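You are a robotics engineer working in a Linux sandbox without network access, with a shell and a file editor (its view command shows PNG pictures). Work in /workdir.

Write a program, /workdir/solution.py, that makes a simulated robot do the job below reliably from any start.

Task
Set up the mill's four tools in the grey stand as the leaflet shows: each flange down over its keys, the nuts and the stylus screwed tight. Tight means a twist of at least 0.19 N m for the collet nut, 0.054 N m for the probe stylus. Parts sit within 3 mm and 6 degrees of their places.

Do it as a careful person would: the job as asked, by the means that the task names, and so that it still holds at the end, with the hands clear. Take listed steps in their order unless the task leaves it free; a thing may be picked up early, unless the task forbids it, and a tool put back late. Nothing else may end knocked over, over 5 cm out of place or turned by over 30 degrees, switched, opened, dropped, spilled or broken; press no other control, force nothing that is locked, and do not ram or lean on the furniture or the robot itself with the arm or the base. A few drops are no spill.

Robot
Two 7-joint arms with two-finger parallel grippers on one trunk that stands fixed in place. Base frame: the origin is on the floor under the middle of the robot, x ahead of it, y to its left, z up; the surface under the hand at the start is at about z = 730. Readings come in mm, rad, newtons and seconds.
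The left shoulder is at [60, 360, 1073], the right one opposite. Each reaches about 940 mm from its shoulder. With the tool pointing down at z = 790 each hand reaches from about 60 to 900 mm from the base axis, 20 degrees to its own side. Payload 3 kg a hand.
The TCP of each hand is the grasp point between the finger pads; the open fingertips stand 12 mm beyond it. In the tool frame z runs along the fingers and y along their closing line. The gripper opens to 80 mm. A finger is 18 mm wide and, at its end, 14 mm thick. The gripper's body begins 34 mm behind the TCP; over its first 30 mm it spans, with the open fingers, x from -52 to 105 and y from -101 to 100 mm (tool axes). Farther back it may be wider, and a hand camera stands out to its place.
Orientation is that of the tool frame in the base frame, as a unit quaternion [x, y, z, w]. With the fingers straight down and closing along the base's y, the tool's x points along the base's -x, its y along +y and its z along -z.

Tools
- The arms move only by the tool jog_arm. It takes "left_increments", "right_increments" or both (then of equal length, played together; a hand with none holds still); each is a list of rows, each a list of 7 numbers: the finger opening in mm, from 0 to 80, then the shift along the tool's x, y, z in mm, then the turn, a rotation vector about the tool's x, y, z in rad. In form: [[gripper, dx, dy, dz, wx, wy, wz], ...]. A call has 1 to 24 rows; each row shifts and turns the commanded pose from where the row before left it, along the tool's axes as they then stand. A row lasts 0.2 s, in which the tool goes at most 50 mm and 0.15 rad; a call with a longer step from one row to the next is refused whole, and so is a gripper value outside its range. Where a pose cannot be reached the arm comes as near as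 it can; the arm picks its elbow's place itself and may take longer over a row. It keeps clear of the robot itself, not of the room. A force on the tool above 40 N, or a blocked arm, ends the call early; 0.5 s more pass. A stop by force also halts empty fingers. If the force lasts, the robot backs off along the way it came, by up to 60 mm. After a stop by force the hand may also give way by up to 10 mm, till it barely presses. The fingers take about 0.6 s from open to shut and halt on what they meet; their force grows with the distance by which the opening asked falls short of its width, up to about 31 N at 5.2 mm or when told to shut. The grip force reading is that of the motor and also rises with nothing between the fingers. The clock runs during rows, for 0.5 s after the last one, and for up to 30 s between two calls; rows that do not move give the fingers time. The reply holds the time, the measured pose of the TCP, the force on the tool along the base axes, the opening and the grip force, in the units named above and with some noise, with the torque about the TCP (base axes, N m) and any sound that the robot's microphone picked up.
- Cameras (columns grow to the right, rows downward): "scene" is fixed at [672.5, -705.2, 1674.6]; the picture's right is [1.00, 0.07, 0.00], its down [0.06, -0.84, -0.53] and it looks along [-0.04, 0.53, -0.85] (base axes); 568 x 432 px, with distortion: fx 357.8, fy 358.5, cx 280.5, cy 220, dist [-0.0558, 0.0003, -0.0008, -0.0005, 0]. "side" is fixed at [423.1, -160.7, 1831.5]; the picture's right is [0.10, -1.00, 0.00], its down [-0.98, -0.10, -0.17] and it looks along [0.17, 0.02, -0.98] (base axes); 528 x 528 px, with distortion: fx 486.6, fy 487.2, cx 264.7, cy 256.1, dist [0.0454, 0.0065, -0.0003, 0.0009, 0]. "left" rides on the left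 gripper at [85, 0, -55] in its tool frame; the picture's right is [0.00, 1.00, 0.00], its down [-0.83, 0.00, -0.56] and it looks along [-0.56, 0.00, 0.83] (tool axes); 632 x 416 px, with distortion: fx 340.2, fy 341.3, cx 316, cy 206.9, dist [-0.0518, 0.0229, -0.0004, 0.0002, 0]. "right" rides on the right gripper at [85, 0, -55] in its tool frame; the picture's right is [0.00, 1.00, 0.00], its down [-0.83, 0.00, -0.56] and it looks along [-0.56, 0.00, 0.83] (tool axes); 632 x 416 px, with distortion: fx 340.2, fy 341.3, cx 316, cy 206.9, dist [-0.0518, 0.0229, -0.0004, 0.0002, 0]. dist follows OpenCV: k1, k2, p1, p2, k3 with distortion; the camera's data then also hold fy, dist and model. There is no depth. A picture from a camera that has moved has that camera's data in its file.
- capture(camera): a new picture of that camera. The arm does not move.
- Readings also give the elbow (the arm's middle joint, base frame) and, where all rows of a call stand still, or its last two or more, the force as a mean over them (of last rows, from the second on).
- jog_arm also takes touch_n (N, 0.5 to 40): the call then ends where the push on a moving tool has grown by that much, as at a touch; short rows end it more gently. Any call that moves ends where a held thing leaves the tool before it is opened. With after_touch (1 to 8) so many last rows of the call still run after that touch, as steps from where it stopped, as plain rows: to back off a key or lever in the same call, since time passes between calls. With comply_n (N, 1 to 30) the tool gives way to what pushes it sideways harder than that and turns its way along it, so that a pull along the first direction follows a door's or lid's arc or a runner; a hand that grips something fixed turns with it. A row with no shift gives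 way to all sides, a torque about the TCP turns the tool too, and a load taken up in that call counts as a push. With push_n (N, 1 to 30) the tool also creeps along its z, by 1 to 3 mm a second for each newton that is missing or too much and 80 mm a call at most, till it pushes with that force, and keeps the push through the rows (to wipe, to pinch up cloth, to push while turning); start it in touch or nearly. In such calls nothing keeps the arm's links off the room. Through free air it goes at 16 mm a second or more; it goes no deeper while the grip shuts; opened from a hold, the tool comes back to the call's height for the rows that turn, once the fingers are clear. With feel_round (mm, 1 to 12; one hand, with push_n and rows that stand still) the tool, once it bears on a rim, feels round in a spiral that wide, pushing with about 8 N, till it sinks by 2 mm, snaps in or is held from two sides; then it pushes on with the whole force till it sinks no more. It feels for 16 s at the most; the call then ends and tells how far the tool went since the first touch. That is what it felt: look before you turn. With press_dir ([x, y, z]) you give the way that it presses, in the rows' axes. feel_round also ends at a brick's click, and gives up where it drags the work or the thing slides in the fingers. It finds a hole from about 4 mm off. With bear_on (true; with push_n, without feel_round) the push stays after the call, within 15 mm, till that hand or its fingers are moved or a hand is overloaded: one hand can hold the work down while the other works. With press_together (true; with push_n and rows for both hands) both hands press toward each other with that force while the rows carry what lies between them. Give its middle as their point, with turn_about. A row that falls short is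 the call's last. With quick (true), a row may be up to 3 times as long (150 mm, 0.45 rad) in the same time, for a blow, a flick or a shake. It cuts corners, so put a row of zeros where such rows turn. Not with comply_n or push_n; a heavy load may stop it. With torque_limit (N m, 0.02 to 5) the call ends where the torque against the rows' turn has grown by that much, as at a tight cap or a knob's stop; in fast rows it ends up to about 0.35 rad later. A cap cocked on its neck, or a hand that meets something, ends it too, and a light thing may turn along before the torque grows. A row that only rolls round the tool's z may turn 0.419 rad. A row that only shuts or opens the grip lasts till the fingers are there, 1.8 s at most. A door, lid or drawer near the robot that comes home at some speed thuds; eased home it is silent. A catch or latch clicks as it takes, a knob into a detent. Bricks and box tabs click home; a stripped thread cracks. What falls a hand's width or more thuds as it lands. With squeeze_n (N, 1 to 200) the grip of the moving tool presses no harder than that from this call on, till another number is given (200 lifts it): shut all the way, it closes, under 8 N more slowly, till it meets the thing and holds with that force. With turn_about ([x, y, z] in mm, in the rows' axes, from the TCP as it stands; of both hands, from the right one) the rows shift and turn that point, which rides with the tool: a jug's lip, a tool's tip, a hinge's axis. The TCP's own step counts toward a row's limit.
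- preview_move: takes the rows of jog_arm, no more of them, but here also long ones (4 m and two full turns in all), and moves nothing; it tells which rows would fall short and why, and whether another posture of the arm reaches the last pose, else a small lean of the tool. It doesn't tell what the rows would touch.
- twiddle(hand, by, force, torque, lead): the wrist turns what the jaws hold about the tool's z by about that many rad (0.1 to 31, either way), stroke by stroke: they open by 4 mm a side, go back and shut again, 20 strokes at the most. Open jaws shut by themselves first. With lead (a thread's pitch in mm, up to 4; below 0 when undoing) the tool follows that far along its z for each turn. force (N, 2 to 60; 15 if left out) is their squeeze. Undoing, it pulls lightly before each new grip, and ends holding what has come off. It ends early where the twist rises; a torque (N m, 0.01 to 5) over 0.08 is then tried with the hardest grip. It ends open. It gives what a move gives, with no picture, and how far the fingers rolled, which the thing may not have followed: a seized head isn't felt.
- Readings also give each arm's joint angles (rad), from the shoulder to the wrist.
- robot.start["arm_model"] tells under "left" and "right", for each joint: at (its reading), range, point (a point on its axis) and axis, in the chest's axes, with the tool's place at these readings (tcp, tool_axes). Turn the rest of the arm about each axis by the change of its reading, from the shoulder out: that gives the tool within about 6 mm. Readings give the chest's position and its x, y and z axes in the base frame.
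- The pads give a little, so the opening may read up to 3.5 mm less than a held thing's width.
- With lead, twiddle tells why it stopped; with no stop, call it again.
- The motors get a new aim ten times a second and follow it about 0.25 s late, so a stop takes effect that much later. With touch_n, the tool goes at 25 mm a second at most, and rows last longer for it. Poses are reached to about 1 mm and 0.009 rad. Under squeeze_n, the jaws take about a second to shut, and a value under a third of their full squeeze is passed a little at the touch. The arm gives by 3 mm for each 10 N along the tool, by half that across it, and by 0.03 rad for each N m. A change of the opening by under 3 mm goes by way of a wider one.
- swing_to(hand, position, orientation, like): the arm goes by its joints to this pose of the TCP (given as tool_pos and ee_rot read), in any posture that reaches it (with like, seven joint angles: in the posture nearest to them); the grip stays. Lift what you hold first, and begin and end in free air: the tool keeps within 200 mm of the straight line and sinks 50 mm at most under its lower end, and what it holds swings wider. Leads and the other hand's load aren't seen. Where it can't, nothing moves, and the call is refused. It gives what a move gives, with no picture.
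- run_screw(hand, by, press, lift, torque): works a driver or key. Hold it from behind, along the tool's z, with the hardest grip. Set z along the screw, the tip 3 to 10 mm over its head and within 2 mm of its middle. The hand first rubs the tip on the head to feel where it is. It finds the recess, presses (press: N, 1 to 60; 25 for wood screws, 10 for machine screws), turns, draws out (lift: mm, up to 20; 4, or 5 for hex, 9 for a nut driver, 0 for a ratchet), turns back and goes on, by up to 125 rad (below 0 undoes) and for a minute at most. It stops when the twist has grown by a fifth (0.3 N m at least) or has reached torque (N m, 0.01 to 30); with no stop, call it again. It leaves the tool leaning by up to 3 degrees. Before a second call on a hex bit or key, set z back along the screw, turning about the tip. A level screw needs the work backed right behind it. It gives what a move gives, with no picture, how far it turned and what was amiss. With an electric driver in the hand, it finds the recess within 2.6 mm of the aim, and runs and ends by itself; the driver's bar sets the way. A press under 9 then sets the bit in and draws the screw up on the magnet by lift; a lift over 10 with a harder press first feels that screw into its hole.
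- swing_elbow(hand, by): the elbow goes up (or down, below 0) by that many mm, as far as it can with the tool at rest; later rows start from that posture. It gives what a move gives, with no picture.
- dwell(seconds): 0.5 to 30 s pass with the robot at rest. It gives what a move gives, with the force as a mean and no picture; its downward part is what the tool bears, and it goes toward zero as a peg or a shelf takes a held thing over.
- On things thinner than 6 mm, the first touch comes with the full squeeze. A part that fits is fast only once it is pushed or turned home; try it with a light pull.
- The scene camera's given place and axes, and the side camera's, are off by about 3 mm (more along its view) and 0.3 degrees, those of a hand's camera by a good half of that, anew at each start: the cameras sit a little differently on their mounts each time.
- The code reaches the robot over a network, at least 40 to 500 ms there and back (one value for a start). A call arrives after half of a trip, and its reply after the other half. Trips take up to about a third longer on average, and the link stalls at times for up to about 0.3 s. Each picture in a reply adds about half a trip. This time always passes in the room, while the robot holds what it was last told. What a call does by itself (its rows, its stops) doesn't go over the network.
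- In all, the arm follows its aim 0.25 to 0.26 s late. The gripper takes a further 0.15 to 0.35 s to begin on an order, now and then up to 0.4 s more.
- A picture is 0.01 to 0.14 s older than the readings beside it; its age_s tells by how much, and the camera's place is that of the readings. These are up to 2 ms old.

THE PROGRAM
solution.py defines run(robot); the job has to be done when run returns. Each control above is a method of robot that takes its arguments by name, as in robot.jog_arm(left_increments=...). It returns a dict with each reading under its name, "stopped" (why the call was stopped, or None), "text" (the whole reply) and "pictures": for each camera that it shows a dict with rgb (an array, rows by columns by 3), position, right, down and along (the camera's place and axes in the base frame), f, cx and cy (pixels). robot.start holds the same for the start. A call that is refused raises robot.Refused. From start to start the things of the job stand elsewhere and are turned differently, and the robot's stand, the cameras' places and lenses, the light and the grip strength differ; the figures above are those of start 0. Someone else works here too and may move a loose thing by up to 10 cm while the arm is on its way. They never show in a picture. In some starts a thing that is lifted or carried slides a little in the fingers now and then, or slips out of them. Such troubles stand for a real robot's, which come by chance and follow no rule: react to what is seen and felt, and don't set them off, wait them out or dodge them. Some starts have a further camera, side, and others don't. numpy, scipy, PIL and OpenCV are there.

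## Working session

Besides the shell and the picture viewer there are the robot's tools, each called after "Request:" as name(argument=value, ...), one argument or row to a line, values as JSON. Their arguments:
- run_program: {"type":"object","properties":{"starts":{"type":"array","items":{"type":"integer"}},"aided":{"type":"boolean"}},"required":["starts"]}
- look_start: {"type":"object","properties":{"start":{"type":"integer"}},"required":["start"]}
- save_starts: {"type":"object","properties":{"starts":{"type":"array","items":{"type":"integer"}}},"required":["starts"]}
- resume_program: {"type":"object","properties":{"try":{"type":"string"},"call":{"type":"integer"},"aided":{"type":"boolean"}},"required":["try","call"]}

Start 0 reads:
clock: 0.0
left_tool_pos: [577.2, 238.5, 1089.9]
left_ee_rot: [0.0, 1.0, 0.0, 0.0]
left_force: [-0.2, -0.1, 0.7]
left_ft_torque: [-0.01, -0.08, 0.04]
left_opening: 80.1
left_finger_force: 0.0
left_joint angles: [0.106, -0.063, 0.122, 2.093, 0.009, 1.11, 0.225]
left_elbow: [120.5, 341.9, 1393.0]
right_tool_pos: [496.6, -247.0, 1039.2]
right_ee_rot: [0.0, 1.0, 0.0, 0.0]
right_force: [0.1, -0.7, 0.4]
right_ft_torque: [0.02, -0.01, -0.02]
right_opening: 79.7
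right_finger_force: 0.0
right_joint angles: [0.119, -0.255, 0.131, 2.435, 0.04, 0.958, 0.222]
right_elbow: [59.9, -350.3, 1398.0]
chest position: [-0.1, 0.0, 1073.0]
chest axes: [[1.0, 0.0004, 0.0], [-0.0004, 1.0, 0.0], [0.0, 0.0, 1.0]]
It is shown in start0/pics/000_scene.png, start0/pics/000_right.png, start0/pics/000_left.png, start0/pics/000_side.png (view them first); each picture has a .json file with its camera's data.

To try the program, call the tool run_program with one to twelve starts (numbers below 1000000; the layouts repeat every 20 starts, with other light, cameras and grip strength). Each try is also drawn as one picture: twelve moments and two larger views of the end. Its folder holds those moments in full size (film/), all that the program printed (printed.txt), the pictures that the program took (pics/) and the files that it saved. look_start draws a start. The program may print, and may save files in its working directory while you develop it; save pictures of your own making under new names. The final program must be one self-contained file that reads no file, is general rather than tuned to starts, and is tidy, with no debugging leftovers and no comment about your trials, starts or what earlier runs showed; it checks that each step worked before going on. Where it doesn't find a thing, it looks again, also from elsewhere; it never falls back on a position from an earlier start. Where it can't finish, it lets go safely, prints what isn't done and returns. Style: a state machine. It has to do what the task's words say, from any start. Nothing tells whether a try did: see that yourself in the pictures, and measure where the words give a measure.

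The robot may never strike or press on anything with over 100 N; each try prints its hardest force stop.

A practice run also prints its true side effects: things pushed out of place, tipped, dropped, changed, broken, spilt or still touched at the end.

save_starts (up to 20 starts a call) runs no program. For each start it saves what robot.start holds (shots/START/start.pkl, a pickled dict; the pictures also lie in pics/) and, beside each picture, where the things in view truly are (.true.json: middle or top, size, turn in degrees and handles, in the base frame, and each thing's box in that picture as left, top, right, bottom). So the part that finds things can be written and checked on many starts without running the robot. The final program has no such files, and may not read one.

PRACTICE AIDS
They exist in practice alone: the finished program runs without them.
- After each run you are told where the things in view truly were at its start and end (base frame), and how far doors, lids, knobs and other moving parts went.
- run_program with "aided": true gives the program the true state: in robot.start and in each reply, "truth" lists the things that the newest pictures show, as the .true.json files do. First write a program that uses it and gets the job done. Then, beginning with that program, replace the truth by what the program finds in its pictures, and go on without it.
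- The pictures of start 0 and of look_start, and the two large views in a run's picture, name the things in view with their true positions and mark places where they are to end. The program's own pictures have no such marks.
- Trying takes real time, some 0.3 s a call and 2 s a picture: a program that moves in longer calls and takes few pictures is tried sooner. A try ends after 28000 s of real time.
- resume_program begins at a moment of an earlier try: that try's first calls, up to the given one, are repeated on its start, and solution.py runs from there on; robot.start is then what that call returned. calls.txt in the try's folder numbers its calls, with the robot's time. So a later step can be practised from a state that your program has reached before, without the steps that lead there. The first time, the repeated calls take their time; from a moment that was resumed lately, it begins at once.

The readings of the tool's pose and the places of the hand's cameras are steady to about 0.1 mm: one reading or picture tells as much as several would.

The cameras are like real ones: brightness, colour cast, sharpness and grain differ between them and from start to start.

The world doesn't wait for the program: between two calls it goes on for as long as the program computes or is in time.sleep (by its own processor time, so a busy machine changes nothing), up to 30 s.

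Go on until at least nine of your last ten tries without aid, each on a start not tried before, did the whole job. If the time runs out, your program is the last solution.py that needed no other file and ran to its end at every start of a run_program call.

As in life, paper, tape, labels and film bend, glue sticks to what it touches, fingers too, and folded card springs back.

```bash
cd /workdir; ls -laR . | head -50; cat start0/pics/*.json; nproc; free -g; python3 -c "import cv2, numpy, scipy; print(cv2.__version__, numpy.__version__, scipy.__version__)"
```

```text
.:
total 16
drwxr-xr-x  4 agent agent 4096 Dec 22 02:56 .
drwxr-xr-x 22 root  root  4096 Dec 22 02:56 ..
drwxr-xr-x  2 agent agent 4096 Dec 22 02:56 pics
drwxr-xr-x  3 agent agent 4096 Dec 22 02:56 start0

./pics:
total 8
drwxr-xr-x 2 agent agent 4096 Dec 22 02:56 .
drwxr-xr-x 4 agent agent 4096 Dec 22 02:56 ..

./start0:
total 12
drwxr-xr-x 3 agent agent 4096 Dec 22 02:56 .
drwxr-xr-x 4 agent agent 4096 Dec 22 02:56 ..
drwxr-xr-x 2 agent agent 4096 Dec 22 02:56 pics

./start0/pics:
total 1336
drwxr-xr-x 2 agent agent   4096 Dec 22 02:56 .
drwxr-xr-x 3 agent agent   4096 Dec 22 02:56 ..
-rw-r--r-- 1 agent agent    269 Jan  1  1970 000_left.json
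-rw-r--r-- 1 agent agent 315117 Jan  1  1970 000_left.png
-rw-r--r-- 1 agent agent    271 Jan  1  1970 000_right.json
-rw-r--r-- 1 agent agent 321364 Jan  1  1970 000_right.png
-rw-r--r-- 1 agent agent    275 Jan  1  1970 000_scene.json
-rw-r--r-- 1 agent agent 334358 Jan  1  1970 000_scene.png
-rw-r--r-- 1 agent agent    274 Jan  1  1970 000_side.json
-rw-r--r-- 1 agent agent 367562 Jan  1  1970 000_side.png
{"position": [492.2, 238.5, 1145.1], "right": [-0.0, 1.0, -0.0008], "down": [0.8271, 0.0005, 0.562], "along": [0.562, -0.0006, -0.8271], "f": 340.2, "cx": 316.0, "cy": 206.9, "fy": 341.3, "dist": [-0.0518, 0.0229, -0.0004, 0.0002, 0], "model": "radial", "age_s": 0.038}{"position": [412.0, -247.3, 1093.8], "right": [0.0, 1.0, -0.0008], "down": [0.8274, 0.0004, 0.5616], "along": [0.5616, -0.0006, -0.8274], "f": 340.2, "cx": 316.0, "cy": 206.9, "fy": 341.3, "dist": [-0.0518, 0.0229, -0.0004, 0.0002, 0], "model": "radial", "age_s": 0.035}{"position": [672.5, -705.2, 1674.6], "right": [0.9977, 0.0684, 0.0], "down": [0.0579, -0.8441, -0.5331], "along": [-0.0365, 0.5319, -0.846], "f": 357.8, "cx": 280.5, "cy": 220.0, "fy": 358.5, "dist": [-0.0558, 0.0003, -0.0008, -0.0005, 0], "model": "radial", "age_s": 0.075}{"position": [423.1, -160.7, 1831.5], "right": [0.097, -0.9953, 0.0], "down": [-0.9802, -0.0956, -0.1735], "along": [0.1727, 0.0168, -0.9848], "f": 486.6, "cx": 264.7, "cy": 256.1, "fy": 487.2, "dist": [0.0454, 0.0065, -0.0003, 0.0009, 0], "model": "radial", "age_s": 0.043}2
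               total        used        free      shared  buff/cache   available
Mem:               3           0           3           0           0           3
Swap:              0           0           0
4.12.0 2.3.5 1.16.1
```

View /workdir/start0/pics/000_scene.png

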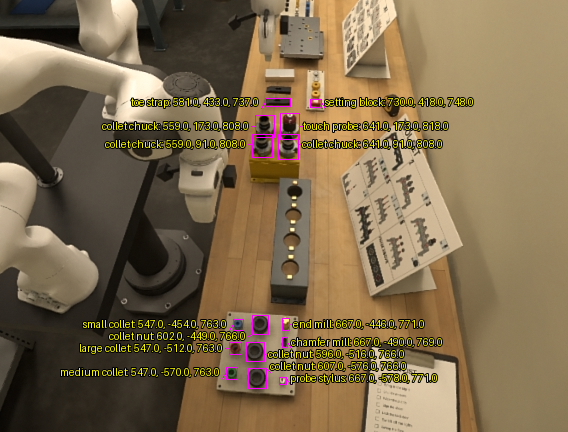

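View /workdir/start0/pics/000_right.png

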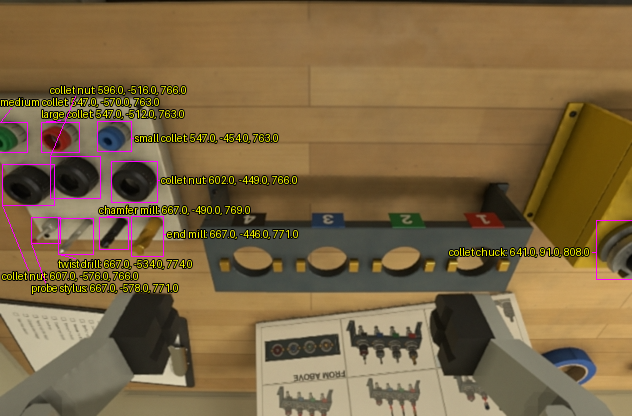

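View /workdir/start0/pics/000_left.png

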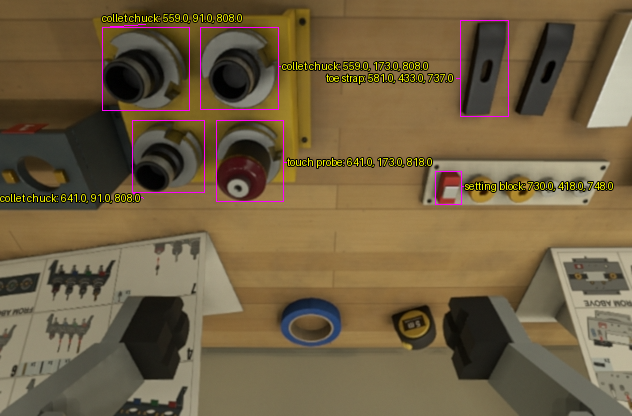

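View /workdir/start0/pics/000_side.png

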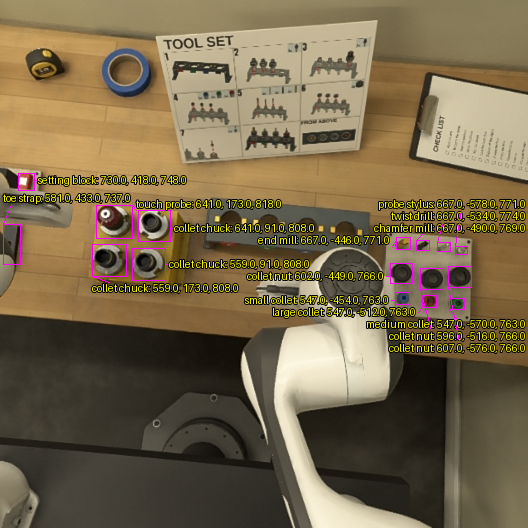

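Request:
save_starts(
  starts=[0,1,2,3,4,5,6,7,8,9,10,11,12,13,14,15,16,17,18,19],
)

```text
shots/0: start.pkl, pics/000_scene.true.json, pics/000_right.true.json, pics/000_left.true.json, pics/000_side.true.json
shots/1: start.pkl, pics/000_scene.true.json, pics/000_right.true.json, pics/000_left.true.json, pics/000_side.true.json
shots/2: start.pkl, pics/000_scene.true.json, pics/000_right.true.json, pics/000_left.true.json, pics/000_side.true.json
shots/3: start.pkl, pics/000_scene.true.json, pics/000_right.true.json, pics/000_left.true.json, pics/000_side.true.json
shots/4: start.pkl, pics/000_scene.true.json, pics/000_right.true.json, pics/000_left.true.json, pics/000_side.true.json
shots/5: start.pkl, pics/000_scene.true.json, pics/000_right.true.json, pics/000_left.true.json, pics/000_side.true.json
shots/6: start.pkl, pics/000_scene.true.json, pics/000_right.true.json, pics/000_left.true.json, pics/000_side.true.json
shots/7: start.pkl, pics/000_scene.true.json, pics/000_right.true.json, pics/000_left.true.json, pics/000_side.true.json
shots/8: start.pkl, pics/000_scene.true.json, pics/000_right.true.json, pics/000_left.true.json, pics/000_side.true.json
shots/9: start.pkl, pics/000_scene.true.json, pics/000_right.true.json, pics/000_left.true.json, pics/000_side.true.json
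shots/10: start.pkl, pics/000_scene.true.json, pics/000_right.true.json, pics/000_left.true.json, pics/000_side.true.json
shots/11: start.pkl, pics/000_scene.true.json, pics/000_right.true.json, pics/000_left.true.json, pics/000_side.true.json
shots/12: start.pkl, pics/000_scene.true.json, pics/000_right.true.json, pics/000_left.true.json, pics/000_side.true.json
shots/13: start.pkl, pics/000_scene.true.json, pics/000_right.true.json, pics/000_left.true.json, pics/000_side.true.json
shots/14: start.pkl, pics/000_scene.true.json, pics/000_right.true.json, pics/000_left.true.json, pics/000_side.true.json
shots/15: start.pkl, pics/000_scene.true.json, pics/000_right.true.json, pics/000_left.true.json, pics/000_side.true.json
shots/16: start.pkl, pics/000_scene.true.json, pics/000_right.true.json, pics/000_left.true.json, pics/000_side.true.json
shots/17: start.pkl, pics/000_scene.true.json, pics/000_right.true.json, pics/000_left.true.json, pics/000_side.true.json
shots/18: start.pkl, pics/000_scene.true.json, pics/000_right.true.json, pics/000_left.true.json, pics/000_side.true.json
shots/19: start.pkl, pics/000_scene.true.json, pics/000_right.true.json, pics/000_left.true.json, pics/000_side.true.json
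```

```bash
cd /workdir; ls -R shots/0 shots/1; for c in scene side left right; do echo $c; cat shots/0/pics/000_$c.true.json; echo; done; python3 -c "
import pickle
d=pickle.load(open('shots/0/start.pkl','rb'))
for k,v in d.items():
    if k=='pictures':
        for c,p in v.items(): print(c,{a:(b if a!='rgb' else b.shape) for a,b in p.items()})
    else: print(k,repr(v))
"
```

```text
shots/0:
pics
start.pkl

shots/0/pics:
000_left.json
000_left.png
000_left.true.json
000_right.json
000_right.png
000_right.true.json
000_scene.json
000_scene.png
000_scene.true.json
000_side.json
000_side.png
000_side.true.json

shots/1:
pics
start.pkl

shots/1/pics:
000_left.json
000_left.png
000_left.true.json
000_right.json
000_right.png
000_right.true.json
000_scene.json
000_scene.png
000_scene.true.json
000_side.json
000_side.png
000_side.true.json
scene
{"time_s": 0.0, "things": [{"name": "collet chuck", "centre": [559.0, 173.0, 808.0], "size": [61.0, 62.0, 147.0], "yaw": -65.0, "tilt": 0, "foot_top_z": [735.0, 882.0], "box": [255, 115, 274, 137]}, {"name": "large collet", "centre": [547.0, -512.0, 763.0], "size": [25.0, 25.0, 35.0], "yaw": -90.0, "tilt": 0, "foot_top_z": [746.0, 781.0], "box": [229, 342, 241, 354]}, {"name": "end mill", "centre": [667.0, -446.0, 771.0], "size": [16.0, 16.0, 74.0], "yaw": -90.0, "tilt": 0, "foot_top_z": [734.0, 808.0], "box": [282, 318, 289, 330]}, {"name": "collet chuck", "centre": [559.0, 91.0, 808.0], "size": [61.0, 62.0, 147.0], "yaw": -125.0, "tilt": 0, "foot_top_z": [735.0, 882.0], "box": [252, 134, 272, 157]}, {"name": "medium collet", "centre": [547.0, -570.0, 763.0], "size": [25.0, 25.0, 35.0], "yaw": -90.0, "tilt": 0, "foot_top_z": [746.0, 781.0], "box": [226, 367, 237, 379]}, {"name": "chamfer mill", "centre": [667.0, -490.0, 769.0], "size":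 [12.0, 12.0, 70.0], "yaw": -90.0, "tilt": 0, "foot_top_z": [734.0, 804.0], "box": [282, 337, 287, 347]}, {"name": "collet chuck", "centre": [641.0, 91.0, 808.0], "size": [61.0, 62.0, 147.0], "yaw": -30.0, "tilt": 0, "foot_top_z": [735.0, 882.0], "box": [278, 134, 298, 159]}, {"name": "small collet", "centre": [547.0, -454.0, 763.0], "size": [25.0, 25.0, 35.0], "yaw": -90.0, "tilt": 0, "foot_top_z": [746.0, 781.0], "box": [233, 319, 243, 330]}, {"name": "twist drill", "centre": [667.0, -534.0, 774.0], "size": [8.0, 8.0, 80.0], "yaw": -90.0, "tilt": 0, "foot_top_z": [734.0, 814.0]}, {"name": "touch probe", "centre": [641.0, 173.0, 818.0], "size": [61.0, 62.0, 166.0], "yaw": -75.0, "tilt": 0, "foot_top_z": [735.0, 901.0], "box": [280, 113, 299, 139]}, {"name": "collet nut", "centre": [602.0, -449.0, 766.0], "size": [42.0, 42.0, 25.0], "yaw": -93.0, "tilt": 0, "foot_top_z": [754.0, 779.0], "box": [252, 315, 268, 334]}, {"name": "collet nut", "centre": [596.0, -516.0, 766.0], "size": [42.0, 42.0, 25.0], "yaw": -90.0, "tilt": 0, "foot_top_z": [754.0, 779.0], "box": [246, 342, 264, 361]}, {"name": "collet nut", "centre": [607.0, -576.0, 766.0], "size": [42.0, 42.0, 25.0], "yaw": -90.0, "tilt": 0, "foot_top_z": [754.0, 779.0], "box": [248, 368, 266, 388]}, {"name": "probe stylus", "centre": [667.0, -578.0, 771.0], "size": [14.0, 14.0, 49.0], "yaw": -90.0, "tilt": 0, "foot_top_z": [747.0, 796.0], "box": [279, 377, 286, 384]}, {"name": "toe strap", "centre": [581.0, 433.0, 737.0], "size": [100.0, 30.0, 14.0], "yaw": 3.0, "tilt": 0, "foot_top_z": [730.0, 744.0], "box": [265, 98, 290, 106]}, {"name": "setting block", "centre": [730.0, 418.0, 748.0], "size": [42.0, 22.0, 32.0], "yaw": 0.0, "tilt": 0, "foot_top_z": [732.0, 764.0], "box": [310, 99, 321, 107]}]}
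side
{"time_s": 0.0, "things": [{"name": "collet chuck", "centre": [559.0, 173.0, 808.0], "size": [61.0, 62.0, 147.0], "yaw": -65.0, "tilt": 0, "foot_top_z": [735.0, 882.0], "box": [92, 244, 126, 276]}, {"name": "large collet", "centre": [547.0, -512.0, 763.0], "size": [25.0, 25.0, 35.0], "yaw": -90.0, "tilt": 0, "foot_top_z": [746.0, 781.0], "box": [422, 295, 436, 307]}, {"name": "end mill", "centre": [667.0, -446.0, 771.0], "size": [16.0, 16.0, 74.0], "yaw": -90.0, "tilt": 0, "foot_top_z": [734.0, 808.0], "box": [396, 237, 410, 249]}, {"name": "collet chuck", "centre": [559.0, 91.0, 808.0], "size": [61.0, 62.0, 147.0], "yaw": -125.0, "tilt": 0, "foot_top_z": [735.0, 882.0], "box": [132, 248, 165, 280]}, {"name": "medium collet", "centre": [547.0, -570.0, 763.0], "size": [25.0, 25.0, 35.0], "yaw": -90.0, "tilt": 0, "foot_top_z": [746.0, 781.0], "box": [449, 298, 464, 309]}, {"name": "chamfer mill", "centre": [667.0, -490.0, 769.0], "size": [12.0, 12.0, 70.0], "yaw": -90.0, "tilt": 0, "foot_top_z": [734.0, 804.0], "box": [416, 240, 429, 250]}, {"name": "collet chuck", "centre": [641.0, 91.0, 808.0], "size": [61.0, 62.0, 147.0], "yaw": -30.0, "tilt": 0, "foot_top_z": [735.0, 882.0], "box": [138, 210, 170, 241]}, {"name": "small collet", "centre": [547.0, -454.0, 763.0], "size": [25.0, 25.0, 35.0], "yaw": -90.0, "tilt": 0, "foot_top_z": [746.0, 781.0], "box": [395, 292, 409, 304]}, {"name": "twist drill", "centre": [667.0, -534.0, 774.0], "size": [8.0, 8.0, 80.0], "yaw": -90.0, "tilt": 0, "foot_top_z": [734.0, 814.0], "box": [437, 242, 450, 251]}, {"name": "touch probe", "centre": [641.0, 173.0, 818.0], "size": [61.0, 62.0, 166.0], "yaw": -75.0, "tilt": 0, "foot_top_z": [735.0, 901.0], "box": [96, 205, 132, 238]}, {"name": "collet nut", "centre": [602.0, -449.0, 766.0], "size":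 [42.0, 42.0, 25.0], "yaw": -93.0, "tilt": 0, "foot_top_z": [754.0, 779.0], "box": [390, 263, 412, 283]}, {"name": "collet nut", "centre": [596.0, -516.0, 766.0], "size": [42.0, 42.0, 25.0], "yaw": -90.0, "tilt": 0, "foot_top_z": [754.0, 779.0], "box": [420, 268, 443, 289]}, {"name": "collet nut", "centre": [607.0, -576.0, 766.0], "size": [42.0, 42.0, 25.0], "yaw": -90.0, "tilt": 0, "foot_top_z": [754.0, 779.0], "box": [448, 266, 471, 287]}, {"name": "probe stylus", "centre": [667.0, -578.0, 771.0], "size": [14.0, 14.0, 49.0], "yaw": -90.0, "tilt": 0, "foot_top_z": [747.0, 796.0], "box": [455, 246, 467, 254]}, {"name": "toe strap", "centre": [581.0, 433.0, 737.0], "size": [100.0, 30.0, 14.0], "yaw": 3.0, "tilt": 0, "foot_top_z": [730.0, 744.0], "box": [3, 224, 20, 264]}, {"name": "setting block", "centre": [730.0, 418.0, 748.0], "size": [42.0, 22.0, 32.0], "yaw": 0.0, "tilt": 0, "foot_top_z": [732.0, 764.0], "box": [18, 173, 34, 190]}]}
left
{"time_s": 0.0, "things": [{"name": "collet chuck", "centre": [559.0, 173.0, 808.0], "size": [61.0, 62.0, 147.0], "yaw": -65.0, "tilt": 0, "foot_top_z": [735.0, 882.0], "box": [200, 27, 278, 109]}, {"name": "large collet", "centre": [547.0, -512.0, 763.0], "size": [25.0, 25.0, 35.0], "yaw": -90.0, "tilt": 0, "foot_top_z": [746.0, 781.0]}, {"name": "end mill", "centre": [667.0, -446.0, 771.0], "size": [16.0, 16.0, 74.0], "yaw": -90.0, "tilt": 0, "foot_top_z": [734.0, 808.0]}, {"name": "collet chuck", "centre": [559.0, 91.0, 808.0], "size": [61.0, 62.0, 147.0], "yaw": -125.0, "tilt": 0, "foot_top_z": [735.0, 882.0], "box": [102, 27, 189, 110]}, {"name": "medium collet", "centre": [547.0, -570.0, 763.0], "size": [25.0, 25.0, 35.0], "yaw": -90.0, "tilt": 0, "foot_top_z": [746.0, 781.0]}, {"name": "chamfer mill", "centre": [667.0, -490.0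, 769.0], "size": [12.0, 12.0, 70.0], "yaw": -90.0, "tilt": 0, "foot_top_z": [734.0, 804.0]}, {"name": "collet chuck", "centre": [641.0, 91.0, 808.0], "size": [61.0, 62.0, 147.0], "yaw": -30.0, "tilt": 0, "foot_top_z": [735.0, 882.0], "box": [132, 120, 204, 192]}, {"name": "small collet", "centre": [547.0, -454.0, 763.0], "size": [25.0, 25.0, 35.0], "yaw": -90.0, "tilt": 0, "foot_top_z": [746.0, 781.0]}, {"name": "twist drill", "centre": [667.0, -534.0, 774.0], "size": [8.0, 8.0, 80.0], "yaw": -90.0, "tilt": 0, "foot_top_z": [734.0, 814.0]}, {"name": "touch probe", "centre": [641.0, 173.0, 818.0], "size": [61.0, 62.0, 166.0], "yaw": -75.0, "tilt": 0, "foot_top_z": [735.0, 901.0], "box": [216, 120, 283, 201]}, {"name": "collet nut", "centre": [602.0, -449.0, 766.0], "size": [42.0, 42.0, 25.0], "yaw": -93.0, "tilt": 0, "foot_top_z": [754.0, 779.0]}, {"name": "collet nut", "centre": [596.0, -516.0, 766.0], "size": [42.0, 42.0, 25.0], "yaw": -90.0, "tilt": 0, "foot_top_z": [754.0, 779.0]}, {"name": "collet nut", "centre": [607.0, -576.0, 766.0], "size": [42.0, 42.0, 25.0], "yaw": -90.0, "tilt": 0, "foot_top_z": [754.0, 779.0]}, {"name": "probe stylus", "centre": [667.0, -578.0, 771.0], "size": [14.0, 14.0, 49.0], "yaw": -90.0, "tilt": 0, "foot_top_z": [747.0, 796.0]}, {"name": "toe strap", "centre": [581.0, 433.0, 737.0], "size": [100.0, 30.0, 14.0], "yaw": 3.0, "tilt": 0, "foot_top_z": [730.0, 744.0], "box": [460, 20, 508, 116]}, {"name": "setting block", "centre": [730.0, 418.0, 748.0], "size": [42.0, 22.0, 32.0], "yaw": 0.0, "tilt": 0, "foot_top_z": [732.0, 764.0], "box": [435, 171, 461, 204]}]}
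right
{"time_s": 0.0, "things": [{"name": "collet chuck", "centre": [559.0, 173.0, 808.0], "size": [61.0, 62.0, 147.0], "yaw": -65.0, "tilt": 0, "foot_top_z": [735.0, 882.0]}, {"name": "large collet", "centre": [547.0, -512.0, 763.0], "size": [25.0, 25.0, 35.0], "yaw": -90.0, "tilt": 0, "foot_top_z": [746.0, 781.0], "box": [41, 122, 79, 152]}, {"name": "end mill", "centre": [667.0, -446.0, 771.0], "size": [16.0, 16.0, 74.0], "yaw": -90.0, "tilt": 0, "foot_top_z": [734.0, 808.0], "box": [131, 216, 163, 256]}, {"name": "collet chuck", "centre": [559.0, 91.0, 808.0], "size": [61.0, 62.0, 147.0], "yaw": -125.0, "tilt": 0, "foot_top_z": [735.0, 882.0]}, {"name": "medium collet", "centre": [547.0, -570.0, 763.0], "size": [25.0, 25.0, 35.0], "yaw": -90.0, "tilt": 0, "foot_top_z": [746.0, 781.0], "box": [-4, 122, 27, 152]}, {"name": "chamfer mill", "centre": [667.0, -490.0, 769.0], "size": [12.0, 12.0, 70.0], "yaw": -90.0, "tilt": 0, "foot_top_z": [734.0, 804.0], "box": [99, 217, 128, 249]}, {"name": "collet chuck", "centre": [641.0, 91.0, 808.0], "size": [61.0, 62.0, 147.0], "yaw": -30.0, "tilt": 0, "foot_top_z": [735.0, 882.0], "box": [596, 220, 636, 279]}, {"name": "small collet", "centre": [547.0, -454.0, 763.0], "size": [25.0, 25.0, 35.0], "yaw": -90.0, "tilt": 0, "foot_top_z": [746.0, 781.0], "box": [97, 121, 131, 151]}, {"name": "twist drill", "centre": [667.0, -534.0, 774.0], "size": [8.0, 8.0, 80.0], "yaw": -90.0, "tilt": 0, "foot_top_z": [734.0, 814.0], "box": [58, 218, 93, 254]}, {"name": "touch probe", "centre": [641.0, 173.0, 818.0], "size": [61.0, 62.0, 166.0], "yaw": -75.0, "tilt": 0, "foot_top_z": [735.0, 901.0]}, {"name": "collet nut", "centre": [602.0, -449.0, 766.0], "size": [42.0, 42.0, 25.0], "yaw": -93.0, "tilt": 0, "foot_top_z": [754.0, 779.0], "box": [111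, 161, 157, 202]}, {"name": "collet nut", "centre": [596.0, -516.0, 766.0], "size": [42.0, 42.0, 25.0], "yaw": -90.0, "tilt": 0, "foot_top_z": [754.0, 779.0], "box": [50, 156, 100, 198]}, {"name": "collet nut", "centre": [607.0, -576.0, 766.0], "size": [42.0, 42.0, 25.0], "yaw": -90.0, "tilt": 0, "foot_top_z": [754.0, 779.0], "box": [2, 164, 54, 205]}, {"name": "probe stylus", "centre": [667.0, -578.0, 771.0], "size": [14.0, 14.0, 49.0], "yaw": -90.0, "tilt": 0, "foot_top_z": [747.0, 796.0], "box": [31, 217, 60, 243]}, {"name": "toe strap", "centre": [581.0, 433.0, 737.0], "size": [100.0, 30.0, 14.0], "yaw": 3.0, "tilt": 0, "foot_top_z": [730.0, 744.0]}, {"name": "setting block", "centre": [730.0, 418.0, 748.0], "size": [42.0, 22.0, 32.0], "yaw": 0.0, "tilt": 0, "foot_top_z": [732.0, 764.0]}]}
stopped None
text 'clock: 0.0\nleft_tool_pos: [577.2, 238.5, 1089.9]\nleft_ee_rot: [0.0, 1.0, 0.0, 0.0]\nleft_force: [-0.2, -0.1, 0.7]\nleft_ft_torque: [-0.01, -0.08, 0.04]\nleft_opening: 80.1\nleft_finger_force: 0.0\nleft_joint angles: [0.106, -0.063, 0.122, 2.093, 0.009, 1.11, 0.225]\nleft_elbow: [120.5, 341.9, 1393.0]\nright_tool_pos: [496.6, -247.0, 1039.2]\nright_ee_rot: [0.0, 1.0, 0.0, 0.0]\nright_force: [0.1, -0.7, 0.4]\nright_ft_torque: [0.02, -0.01, -0.02]\nright_opening: 79.7\nright_finger_force: 0.0\nright_joint angles: [0.119, -0.255, 0.131, 2.435, 0.04, 0.958, 0.222]\nright_elbow: [59.9, -350.3, 1398.0]\nchest position: [-0.1, 0.0, 1073.0]\nchest axes: [[1.0, 0.0004, 0.0], [-0.0004, 1.0, 0.0], [0.0, 0.0, 1.0]]'
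clock 0.0
left_tool_pos [577.2, 238.5, 1089.9]
left_ee_rot [0.0, 1.0, 0.0, 0.0]
left_force [-0.2, -0.1, 0.7]
left_ft_torque [-0.01, -0.08, 0.04]
left_opening 80.1
left_finger_force 0.0
left_joint angles [0.106, -0.063, 0.122, 2.093, 0.009, 1.11, 0.225]
left_elbow [120.5, 341.9, 1393.0]
right_tool_pos [496.6, -247.0, 1039.2]
right_ee_rot [0.0, 1.0, 0.0, 0.0]
right_force [0.1, -0.7, 0.4]
right_ft_torque [0.02, -0.01, -0.02]
right_opening 79.7
right_finger_force 0.0
right_joint angles [0.119, -0.255, 0.131, 2.435, 0.04, 0.958, 0.222]
right_elbow [59.9, -350.3, 1398.0]
chest position [-0.1, 0.0, 1073.0]
chest axes [[1.0, 0.0004, 0.0], [-0.0004, 1.0, 0.0], [0.0, 0.0, 1.0]]
scene {'position': array([ 672.5, -705.2, 1674.6]), 'right': array([0.9977, 0.0684, 0.    ]), 'down': array([ 0.0579, -0.8441, -0.5331]), 'along': array([-0.0365,  0.5319, -0.846 ]), 'f': 357.8, 'cx': 280.5, 'cy': 220.0, 'fy': 358.5, 'dist': array([-0.0558,  0.0003, -0.0008, -0.0005,  0.    ]), 'model': 'radial', 'age_s': 0.075, 'rgb': (432, 568, 3)}
right {'position': array([ 412. , -247.3, 1093.8]), 'right': array([ 0.e+00,  1.e+00, -8.e-04]), 'down': array([8.274e-01, 4.000e-04, 5.616e-01]), 'along': array([ 5.616e-01, -6.000e-04, -8.274e-01]), 'f': 340.2, 'cx': 316.0, 'cy': 206.9, 'fy': 341.3, 'dist': array([-0.0518,  0.0229, -0.0004,  0.0002,  0.    ]), 'model': 'radial', 'age_s': 0.035, 'rgb': (416, 632, 3)}
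left {'position': array([ 492.2,  238.5, 1145.1]), 'right': array([-0.e+00,  1.e+00, -8.e-04]), 'down': array([8.271e-01, 5.000e-04, 5.620e-01]), 'along': array([ 5.620e-01, -6.000e-04, -8.271e-01]), 'f': 340.2, 'cx': 316.0, 'cy': 206.9, 'fy': 341.3, 'dist': array([-0.0518,  0.0229, -0.0004,  0.0002,  0.    ]), 'model': 'radial', 'age_s': 0.038, 'rgb': (416, 632, 3)}
side {'position': array([ 423.1, -160.7, 1831.5]), 'right': array([ 0.097 , -0.9953,  0.    ]), 'down': array([-0.9802, -0.0956, -0.1735]), 'along': array([ 0.1727,  0.0168, -0.9848]), 'f': 486.6, 'cx': 264.7, 'cy': 256.1, 'fy': 487.2, 'dist': array([ 0.0454,  0.0065, -0.0003,  0.0009,  0.    ]), 'model': 'radial', 'age_s': 0.043, 'rgb': (528, 528, 3)}
arm_model {'left': {'at': [0.10594, -0.06266, 0.12287, 2.093, 0.00855, 1.11073, 0.22497], 'range': [[-2.86234, 2.86234], [-1.72788, 1.72788], [-2.86234, 2.86234], [0.10472, 3.03687], [-2.86234, 2.86234], [-0.57596, 3.12414], [-3.64774, 2.07694]], 'point': [[60.0, 360.0, 0.0], [60.0, 360.0, 0.0], [40.3, 362.1, 315.4], [120.5, 343.4, 320.5], [491.5, 257.9, 223.9], [491.5, 257.9, 223.9], [577.3, 238.3, 116.9]], 'axis': [[0.0, 0.0, -1.0], [0.1057, 0.9944, 0.0], [0.0622, -0.0066, -0.998], [0.2265, 0.974, 0.0077], [-0.8735, 0.1996, 0.444], [0.2228, 0.9749, 0.0], [0.0001, -0.0001, 1.0]], 'slides': [False, False, False, False, False, False, False], 'tcp': [577.3, 238.3, 16.9], 'tool_axes': [[-1.0, -0.0003, 0.0001], [-0.0003, 1.0, 0.0001], [-0.0001, 0.0001, -1.0]]}, 'right': {'at': [0.11851, -0.25412, 0.13038, 2.43543, 0.04014, 0.95871, 0.22148], 'range': [[-2.86234, 2.86234], [-1.72788, 1.72788], [-2.86234, 2.86234], [0.10472, 3.03687], [-2.86234, 2.86234], [-0.57596, 3.12414], [-3.64774, 2.07694]], 'point': [[60.0, -360.0, 0.0], [60.0, -360.0, 0.0], [-18.9, -369.4, 305.9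], [58.5, -349.4, 326.4], [410.5, -266.6, 173.2], [410.5, -266.6, 173.2], [496.4, -247.2, 66.2]], 'axis': [[0.0, 0.0, 1.0], [-0.1183, 0.993, 0.0], [-0.2496, -0.0297, 0.9679], [-0.2422, 0.9697, -0.0327], [0.7983, 0.1801, -0.5747], [-0.2199, 0.9755, 0.0002], [-0.0002, 0.0001, -1.0]], 'slides': [False, False, False, False, False, False, False], 'tcp': [496.3, -247.2, -33.8], 'tool_axes': [[-1.0, -0.0003, 0.0002], [-0.0003, 1.0, 0.0001], [-0.0002, 0.0001, -1.0]]}}
```

```bash
cd /workdir; mkdir -p v; cat > mont.py <<'E'
import sys, cv2, numpy as np
def mont(files, cols, out, scale=1.0, labels=None):
    ims=[cv2.imread(f) if isinstance(f,str) else f for f in files]
    ims=[cv2.resize(i,None,fx=scale,fy=scale,interpolation=cv2.INTER_CUBIC if scale>1 else cv2.INTER_AREA) for i in ims]
    h=max(i.shape[0] for i in ims); w=max(i.shape[1] for i in ims)
    rows=(len(ims)+cols-1)//cols
    M=np.zeros((rows*h,cols*w,3),np.uint8)
    for k,i in enumerate(ims):
        r,c=divmod(k,cols); M[r*h:r*h+i.shape[0],c*w:c*w+i.shape[1]]=i
        if labels: cv2.putText(M,str(labels[k]),(c*w+4,r*h+16),cv2.FONT_HERSHEY_SIMPLEX,0.5,(0,255,255),1)
    cv2.imwrite(out,M)
E
python3 -c "
from mont import *
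import pickle
for part in (0,1):
    ims=[];L=[]
    for s in range(part*10,part*10+10):
        d=pickle.load(open(f'shots/{s}/start.pkl','rb'))
        ims.append(d['pictures']['scene']['rgb'][:,:,::-1].copy());L.append(s)
        print(s,d['left_tool_pos'],d['right_tool_pos'],d['left_ee_rot'],d['chest position'],list(d['pictures']),d['pictures']['scene']['position'],d['pictures']['left']['rgb'].shape,d['pictures']['left']['f'])
    mont(ims,4,f'v/scenes{part}.png',0.85,L)
"
```

```text
0 [577.2, 238.5, 1089.9] [496.6, -247.0, 1039.2] [0.0, 1.0, 0.0, 0.0] [-0.1, 0.0, 1073.0] ['scene', 'right', 'left', 'side'] [ 672.5 -705.2 1674.6] (416, 632, 3) 340.2
1 [556.5, 199.3, 1052.2] [510.0, -212.1, 1040.2] [0.0, 1.0, 0.0, 0.0] [-0.0, -0.1, 1073.1] ['scene', 'right', 'left', 'side'] [ 721.1  499.5 1547.6] (416, 632, 3) 340.2
2 [499.4, 171.4, 1017.6] [570.9, -279.4, 1046.5] [0.0, 1.0, 0.0, 0.0] [0.1, -0.1, 1072.9] ['scene', 'right', 'left', 'side'] [ 953.6 -605.3 1691.1] (416, 632, 3) 340.2
3 [661.1, 177.3, 1044.2] [484.3, -222.6, 1013.2] [0.0, 1.0, 0.0, 0.0] [-0.0, -0.0, 1073.1] ['scene', 'right', 'left', 'side'] [ 966.4  416.4 1474.4] (416, 632, 3) 340.2
4 [608.2, 274.4, 1091.4] [627.7, -273.6, 1033.7] [0.0, 1.0, 0.0, 0.0] [0.0, -0.2, 1072.9] ['scene', 'right', 'left', 'side'] [ 250.7 -729.8 1569.6] (416, 632, 3) 340.2
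5 [495.5, 213.2, 1088.3] [578.6, -224.5, 1037.3] [0.0, 1.0, 0.0, 0.0] [-0.0, -0.1, 1072.8] ['scene', 'right', 'left', 'side'] [ 899.   279.3 1643.3] (416, 632, 3) 340.2
6 [538.1, 174.1, 1087.7] [584.0, -294.4, 1045.4] [0.0, 1.0, 0.0, 0.0] [-0.1, 0.0, 1073.1] ['scene', 'right', 'left', 'side'] [-166.8 1066.  1724.2] (416, 632, 3) 340.2
7 [509.6, 136.7, 1023.7] [491.8, -270.9, 1106.3] [0.0, 1.0, 0.0, 0.0] [0.0, 0.1, 1073.0] ['scene', 'right', 'left', 'side'] [ 811.9  453.1 1561.7] (416, 632, 3) 340.2
8 [545.3, 253.5, 1113.7] [480.1, -271.5, 1087.0] [0.0, 1.0, 0.0, 0.0] [0.1, 0.0, 1073.1] ['scene', 'right', 'left', 'side'] [ 338.1  897.6 1596.9] (416, 632, 3) 340.2
9 [549.3, 245.2, 1026.3] [519.9, -286.9, 1031.5] [0.0, 1.0, 0.0, 0.0] [0.1, -0.0, 1073.1] ['scene', 'right', 'left', 'side'] [ 999.2 -642.4 1602.9] (416, 632, 3) 340.2
10 [584.0, 210.2, 1107.7] [483.5, -212.6, 1103.9] [0.0, 1.0, 0.0, 0.0] [-0.0, 0.1, 1072.9] ['scene', 'right', 'left', 'side'] [ 772.5  510.7 1537.9] (416, 632, 3) 340.2
11 [484.4, 173.3, 1031.0] [569.0, -319.1, 1061.4] [0.0, 1.0, 0.0, 0.0] [-0.2, -0.1, 1072.9] ['scene', 'right', 'left', 'side'] [ 545.4  767.3 1769.5] (416, 632, 3) 340.2
12 [654.3, 210.1, 1090.3] [585.1, -247.0, 1102.3] [0.0, 1.0, 0.0, 0.0] [-0.2, -0.0, 1073.1] ['scene', 'right', 'left', 'side'] [ 937.2  459.4 1473.7] (416, 632, 3) 340.2
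13 [542.6, 167.4, 1014.6] [552.0, -265.6, 1075.0] [0.0, 1.0, 0.0, 0.0] [-0.1, -0.1, 1072.9] ['scene', 'right', 'left', 'side'] [ 984.7 -608.4 1621.4] (416, 632, 3) 340.2
14 [591.7, 218.4, 1069.4] [469.0, -266.5, 1087.5] [0.0, 1.0, 0.0, 0.0] [0.1, -0.1, 1073.0] ['scene', 'right', 'left', 'side'] [ 816.3 -706.2 1645.9] (416, 632, 3) 340.2
15 [537.3, 164.3, 1040.1] [560.4, -310.6, 1115.2] [0.0, 1.0, 0.0, 0.0] [-0.2, -0.1, 1072.9] ['scene', 'right', 'left', 'side'] [ 673.6  756.3 1783.9] (416, 632, 3) 340.2
16 [529.6, 205.1, 1090.9] [493.5, -306.5, 1052.1] [0.0, 1.0, 0.0, 0.0] [0.2, -0.0, 1073.1] ['scene', 'right', 'left', 'side'] [ -43.5  222.4 1404.3] (416, 632, 3) 340.2
17 [536.8, 234.4, 1068.3] [628.7, -242.6, 1018.4] [0.0, 1.0, 0.0, 0.0] [-0.1, -0.1, 1072.8] ['scene', 'right', 'left', 'side'] [ 972.6  740.8 1808.4] (416, 632, 3) 340.2
18 [621.0, 160.8, 1044.3] [586.3, -258.3, 1035.5] [0.0, 1.0, 0.0, 0.0] [0.0, -0.1, 1072.8] ['scene', 'right', 'left', 'side'] [1021.1  454.8 1461.3] (416, 632, 3) 340.2
19 [630.9, 262.2, 1089.1] [573.6, -359.1, 1057.6] [0.0, 1.0, 0.0, 0.0] [0.2, 0.1, 1073.1] ['scene', 'right', 'left', 'side'] [ 706.3 -708.8 1680. ] (416, 632, 3) 340.2
```

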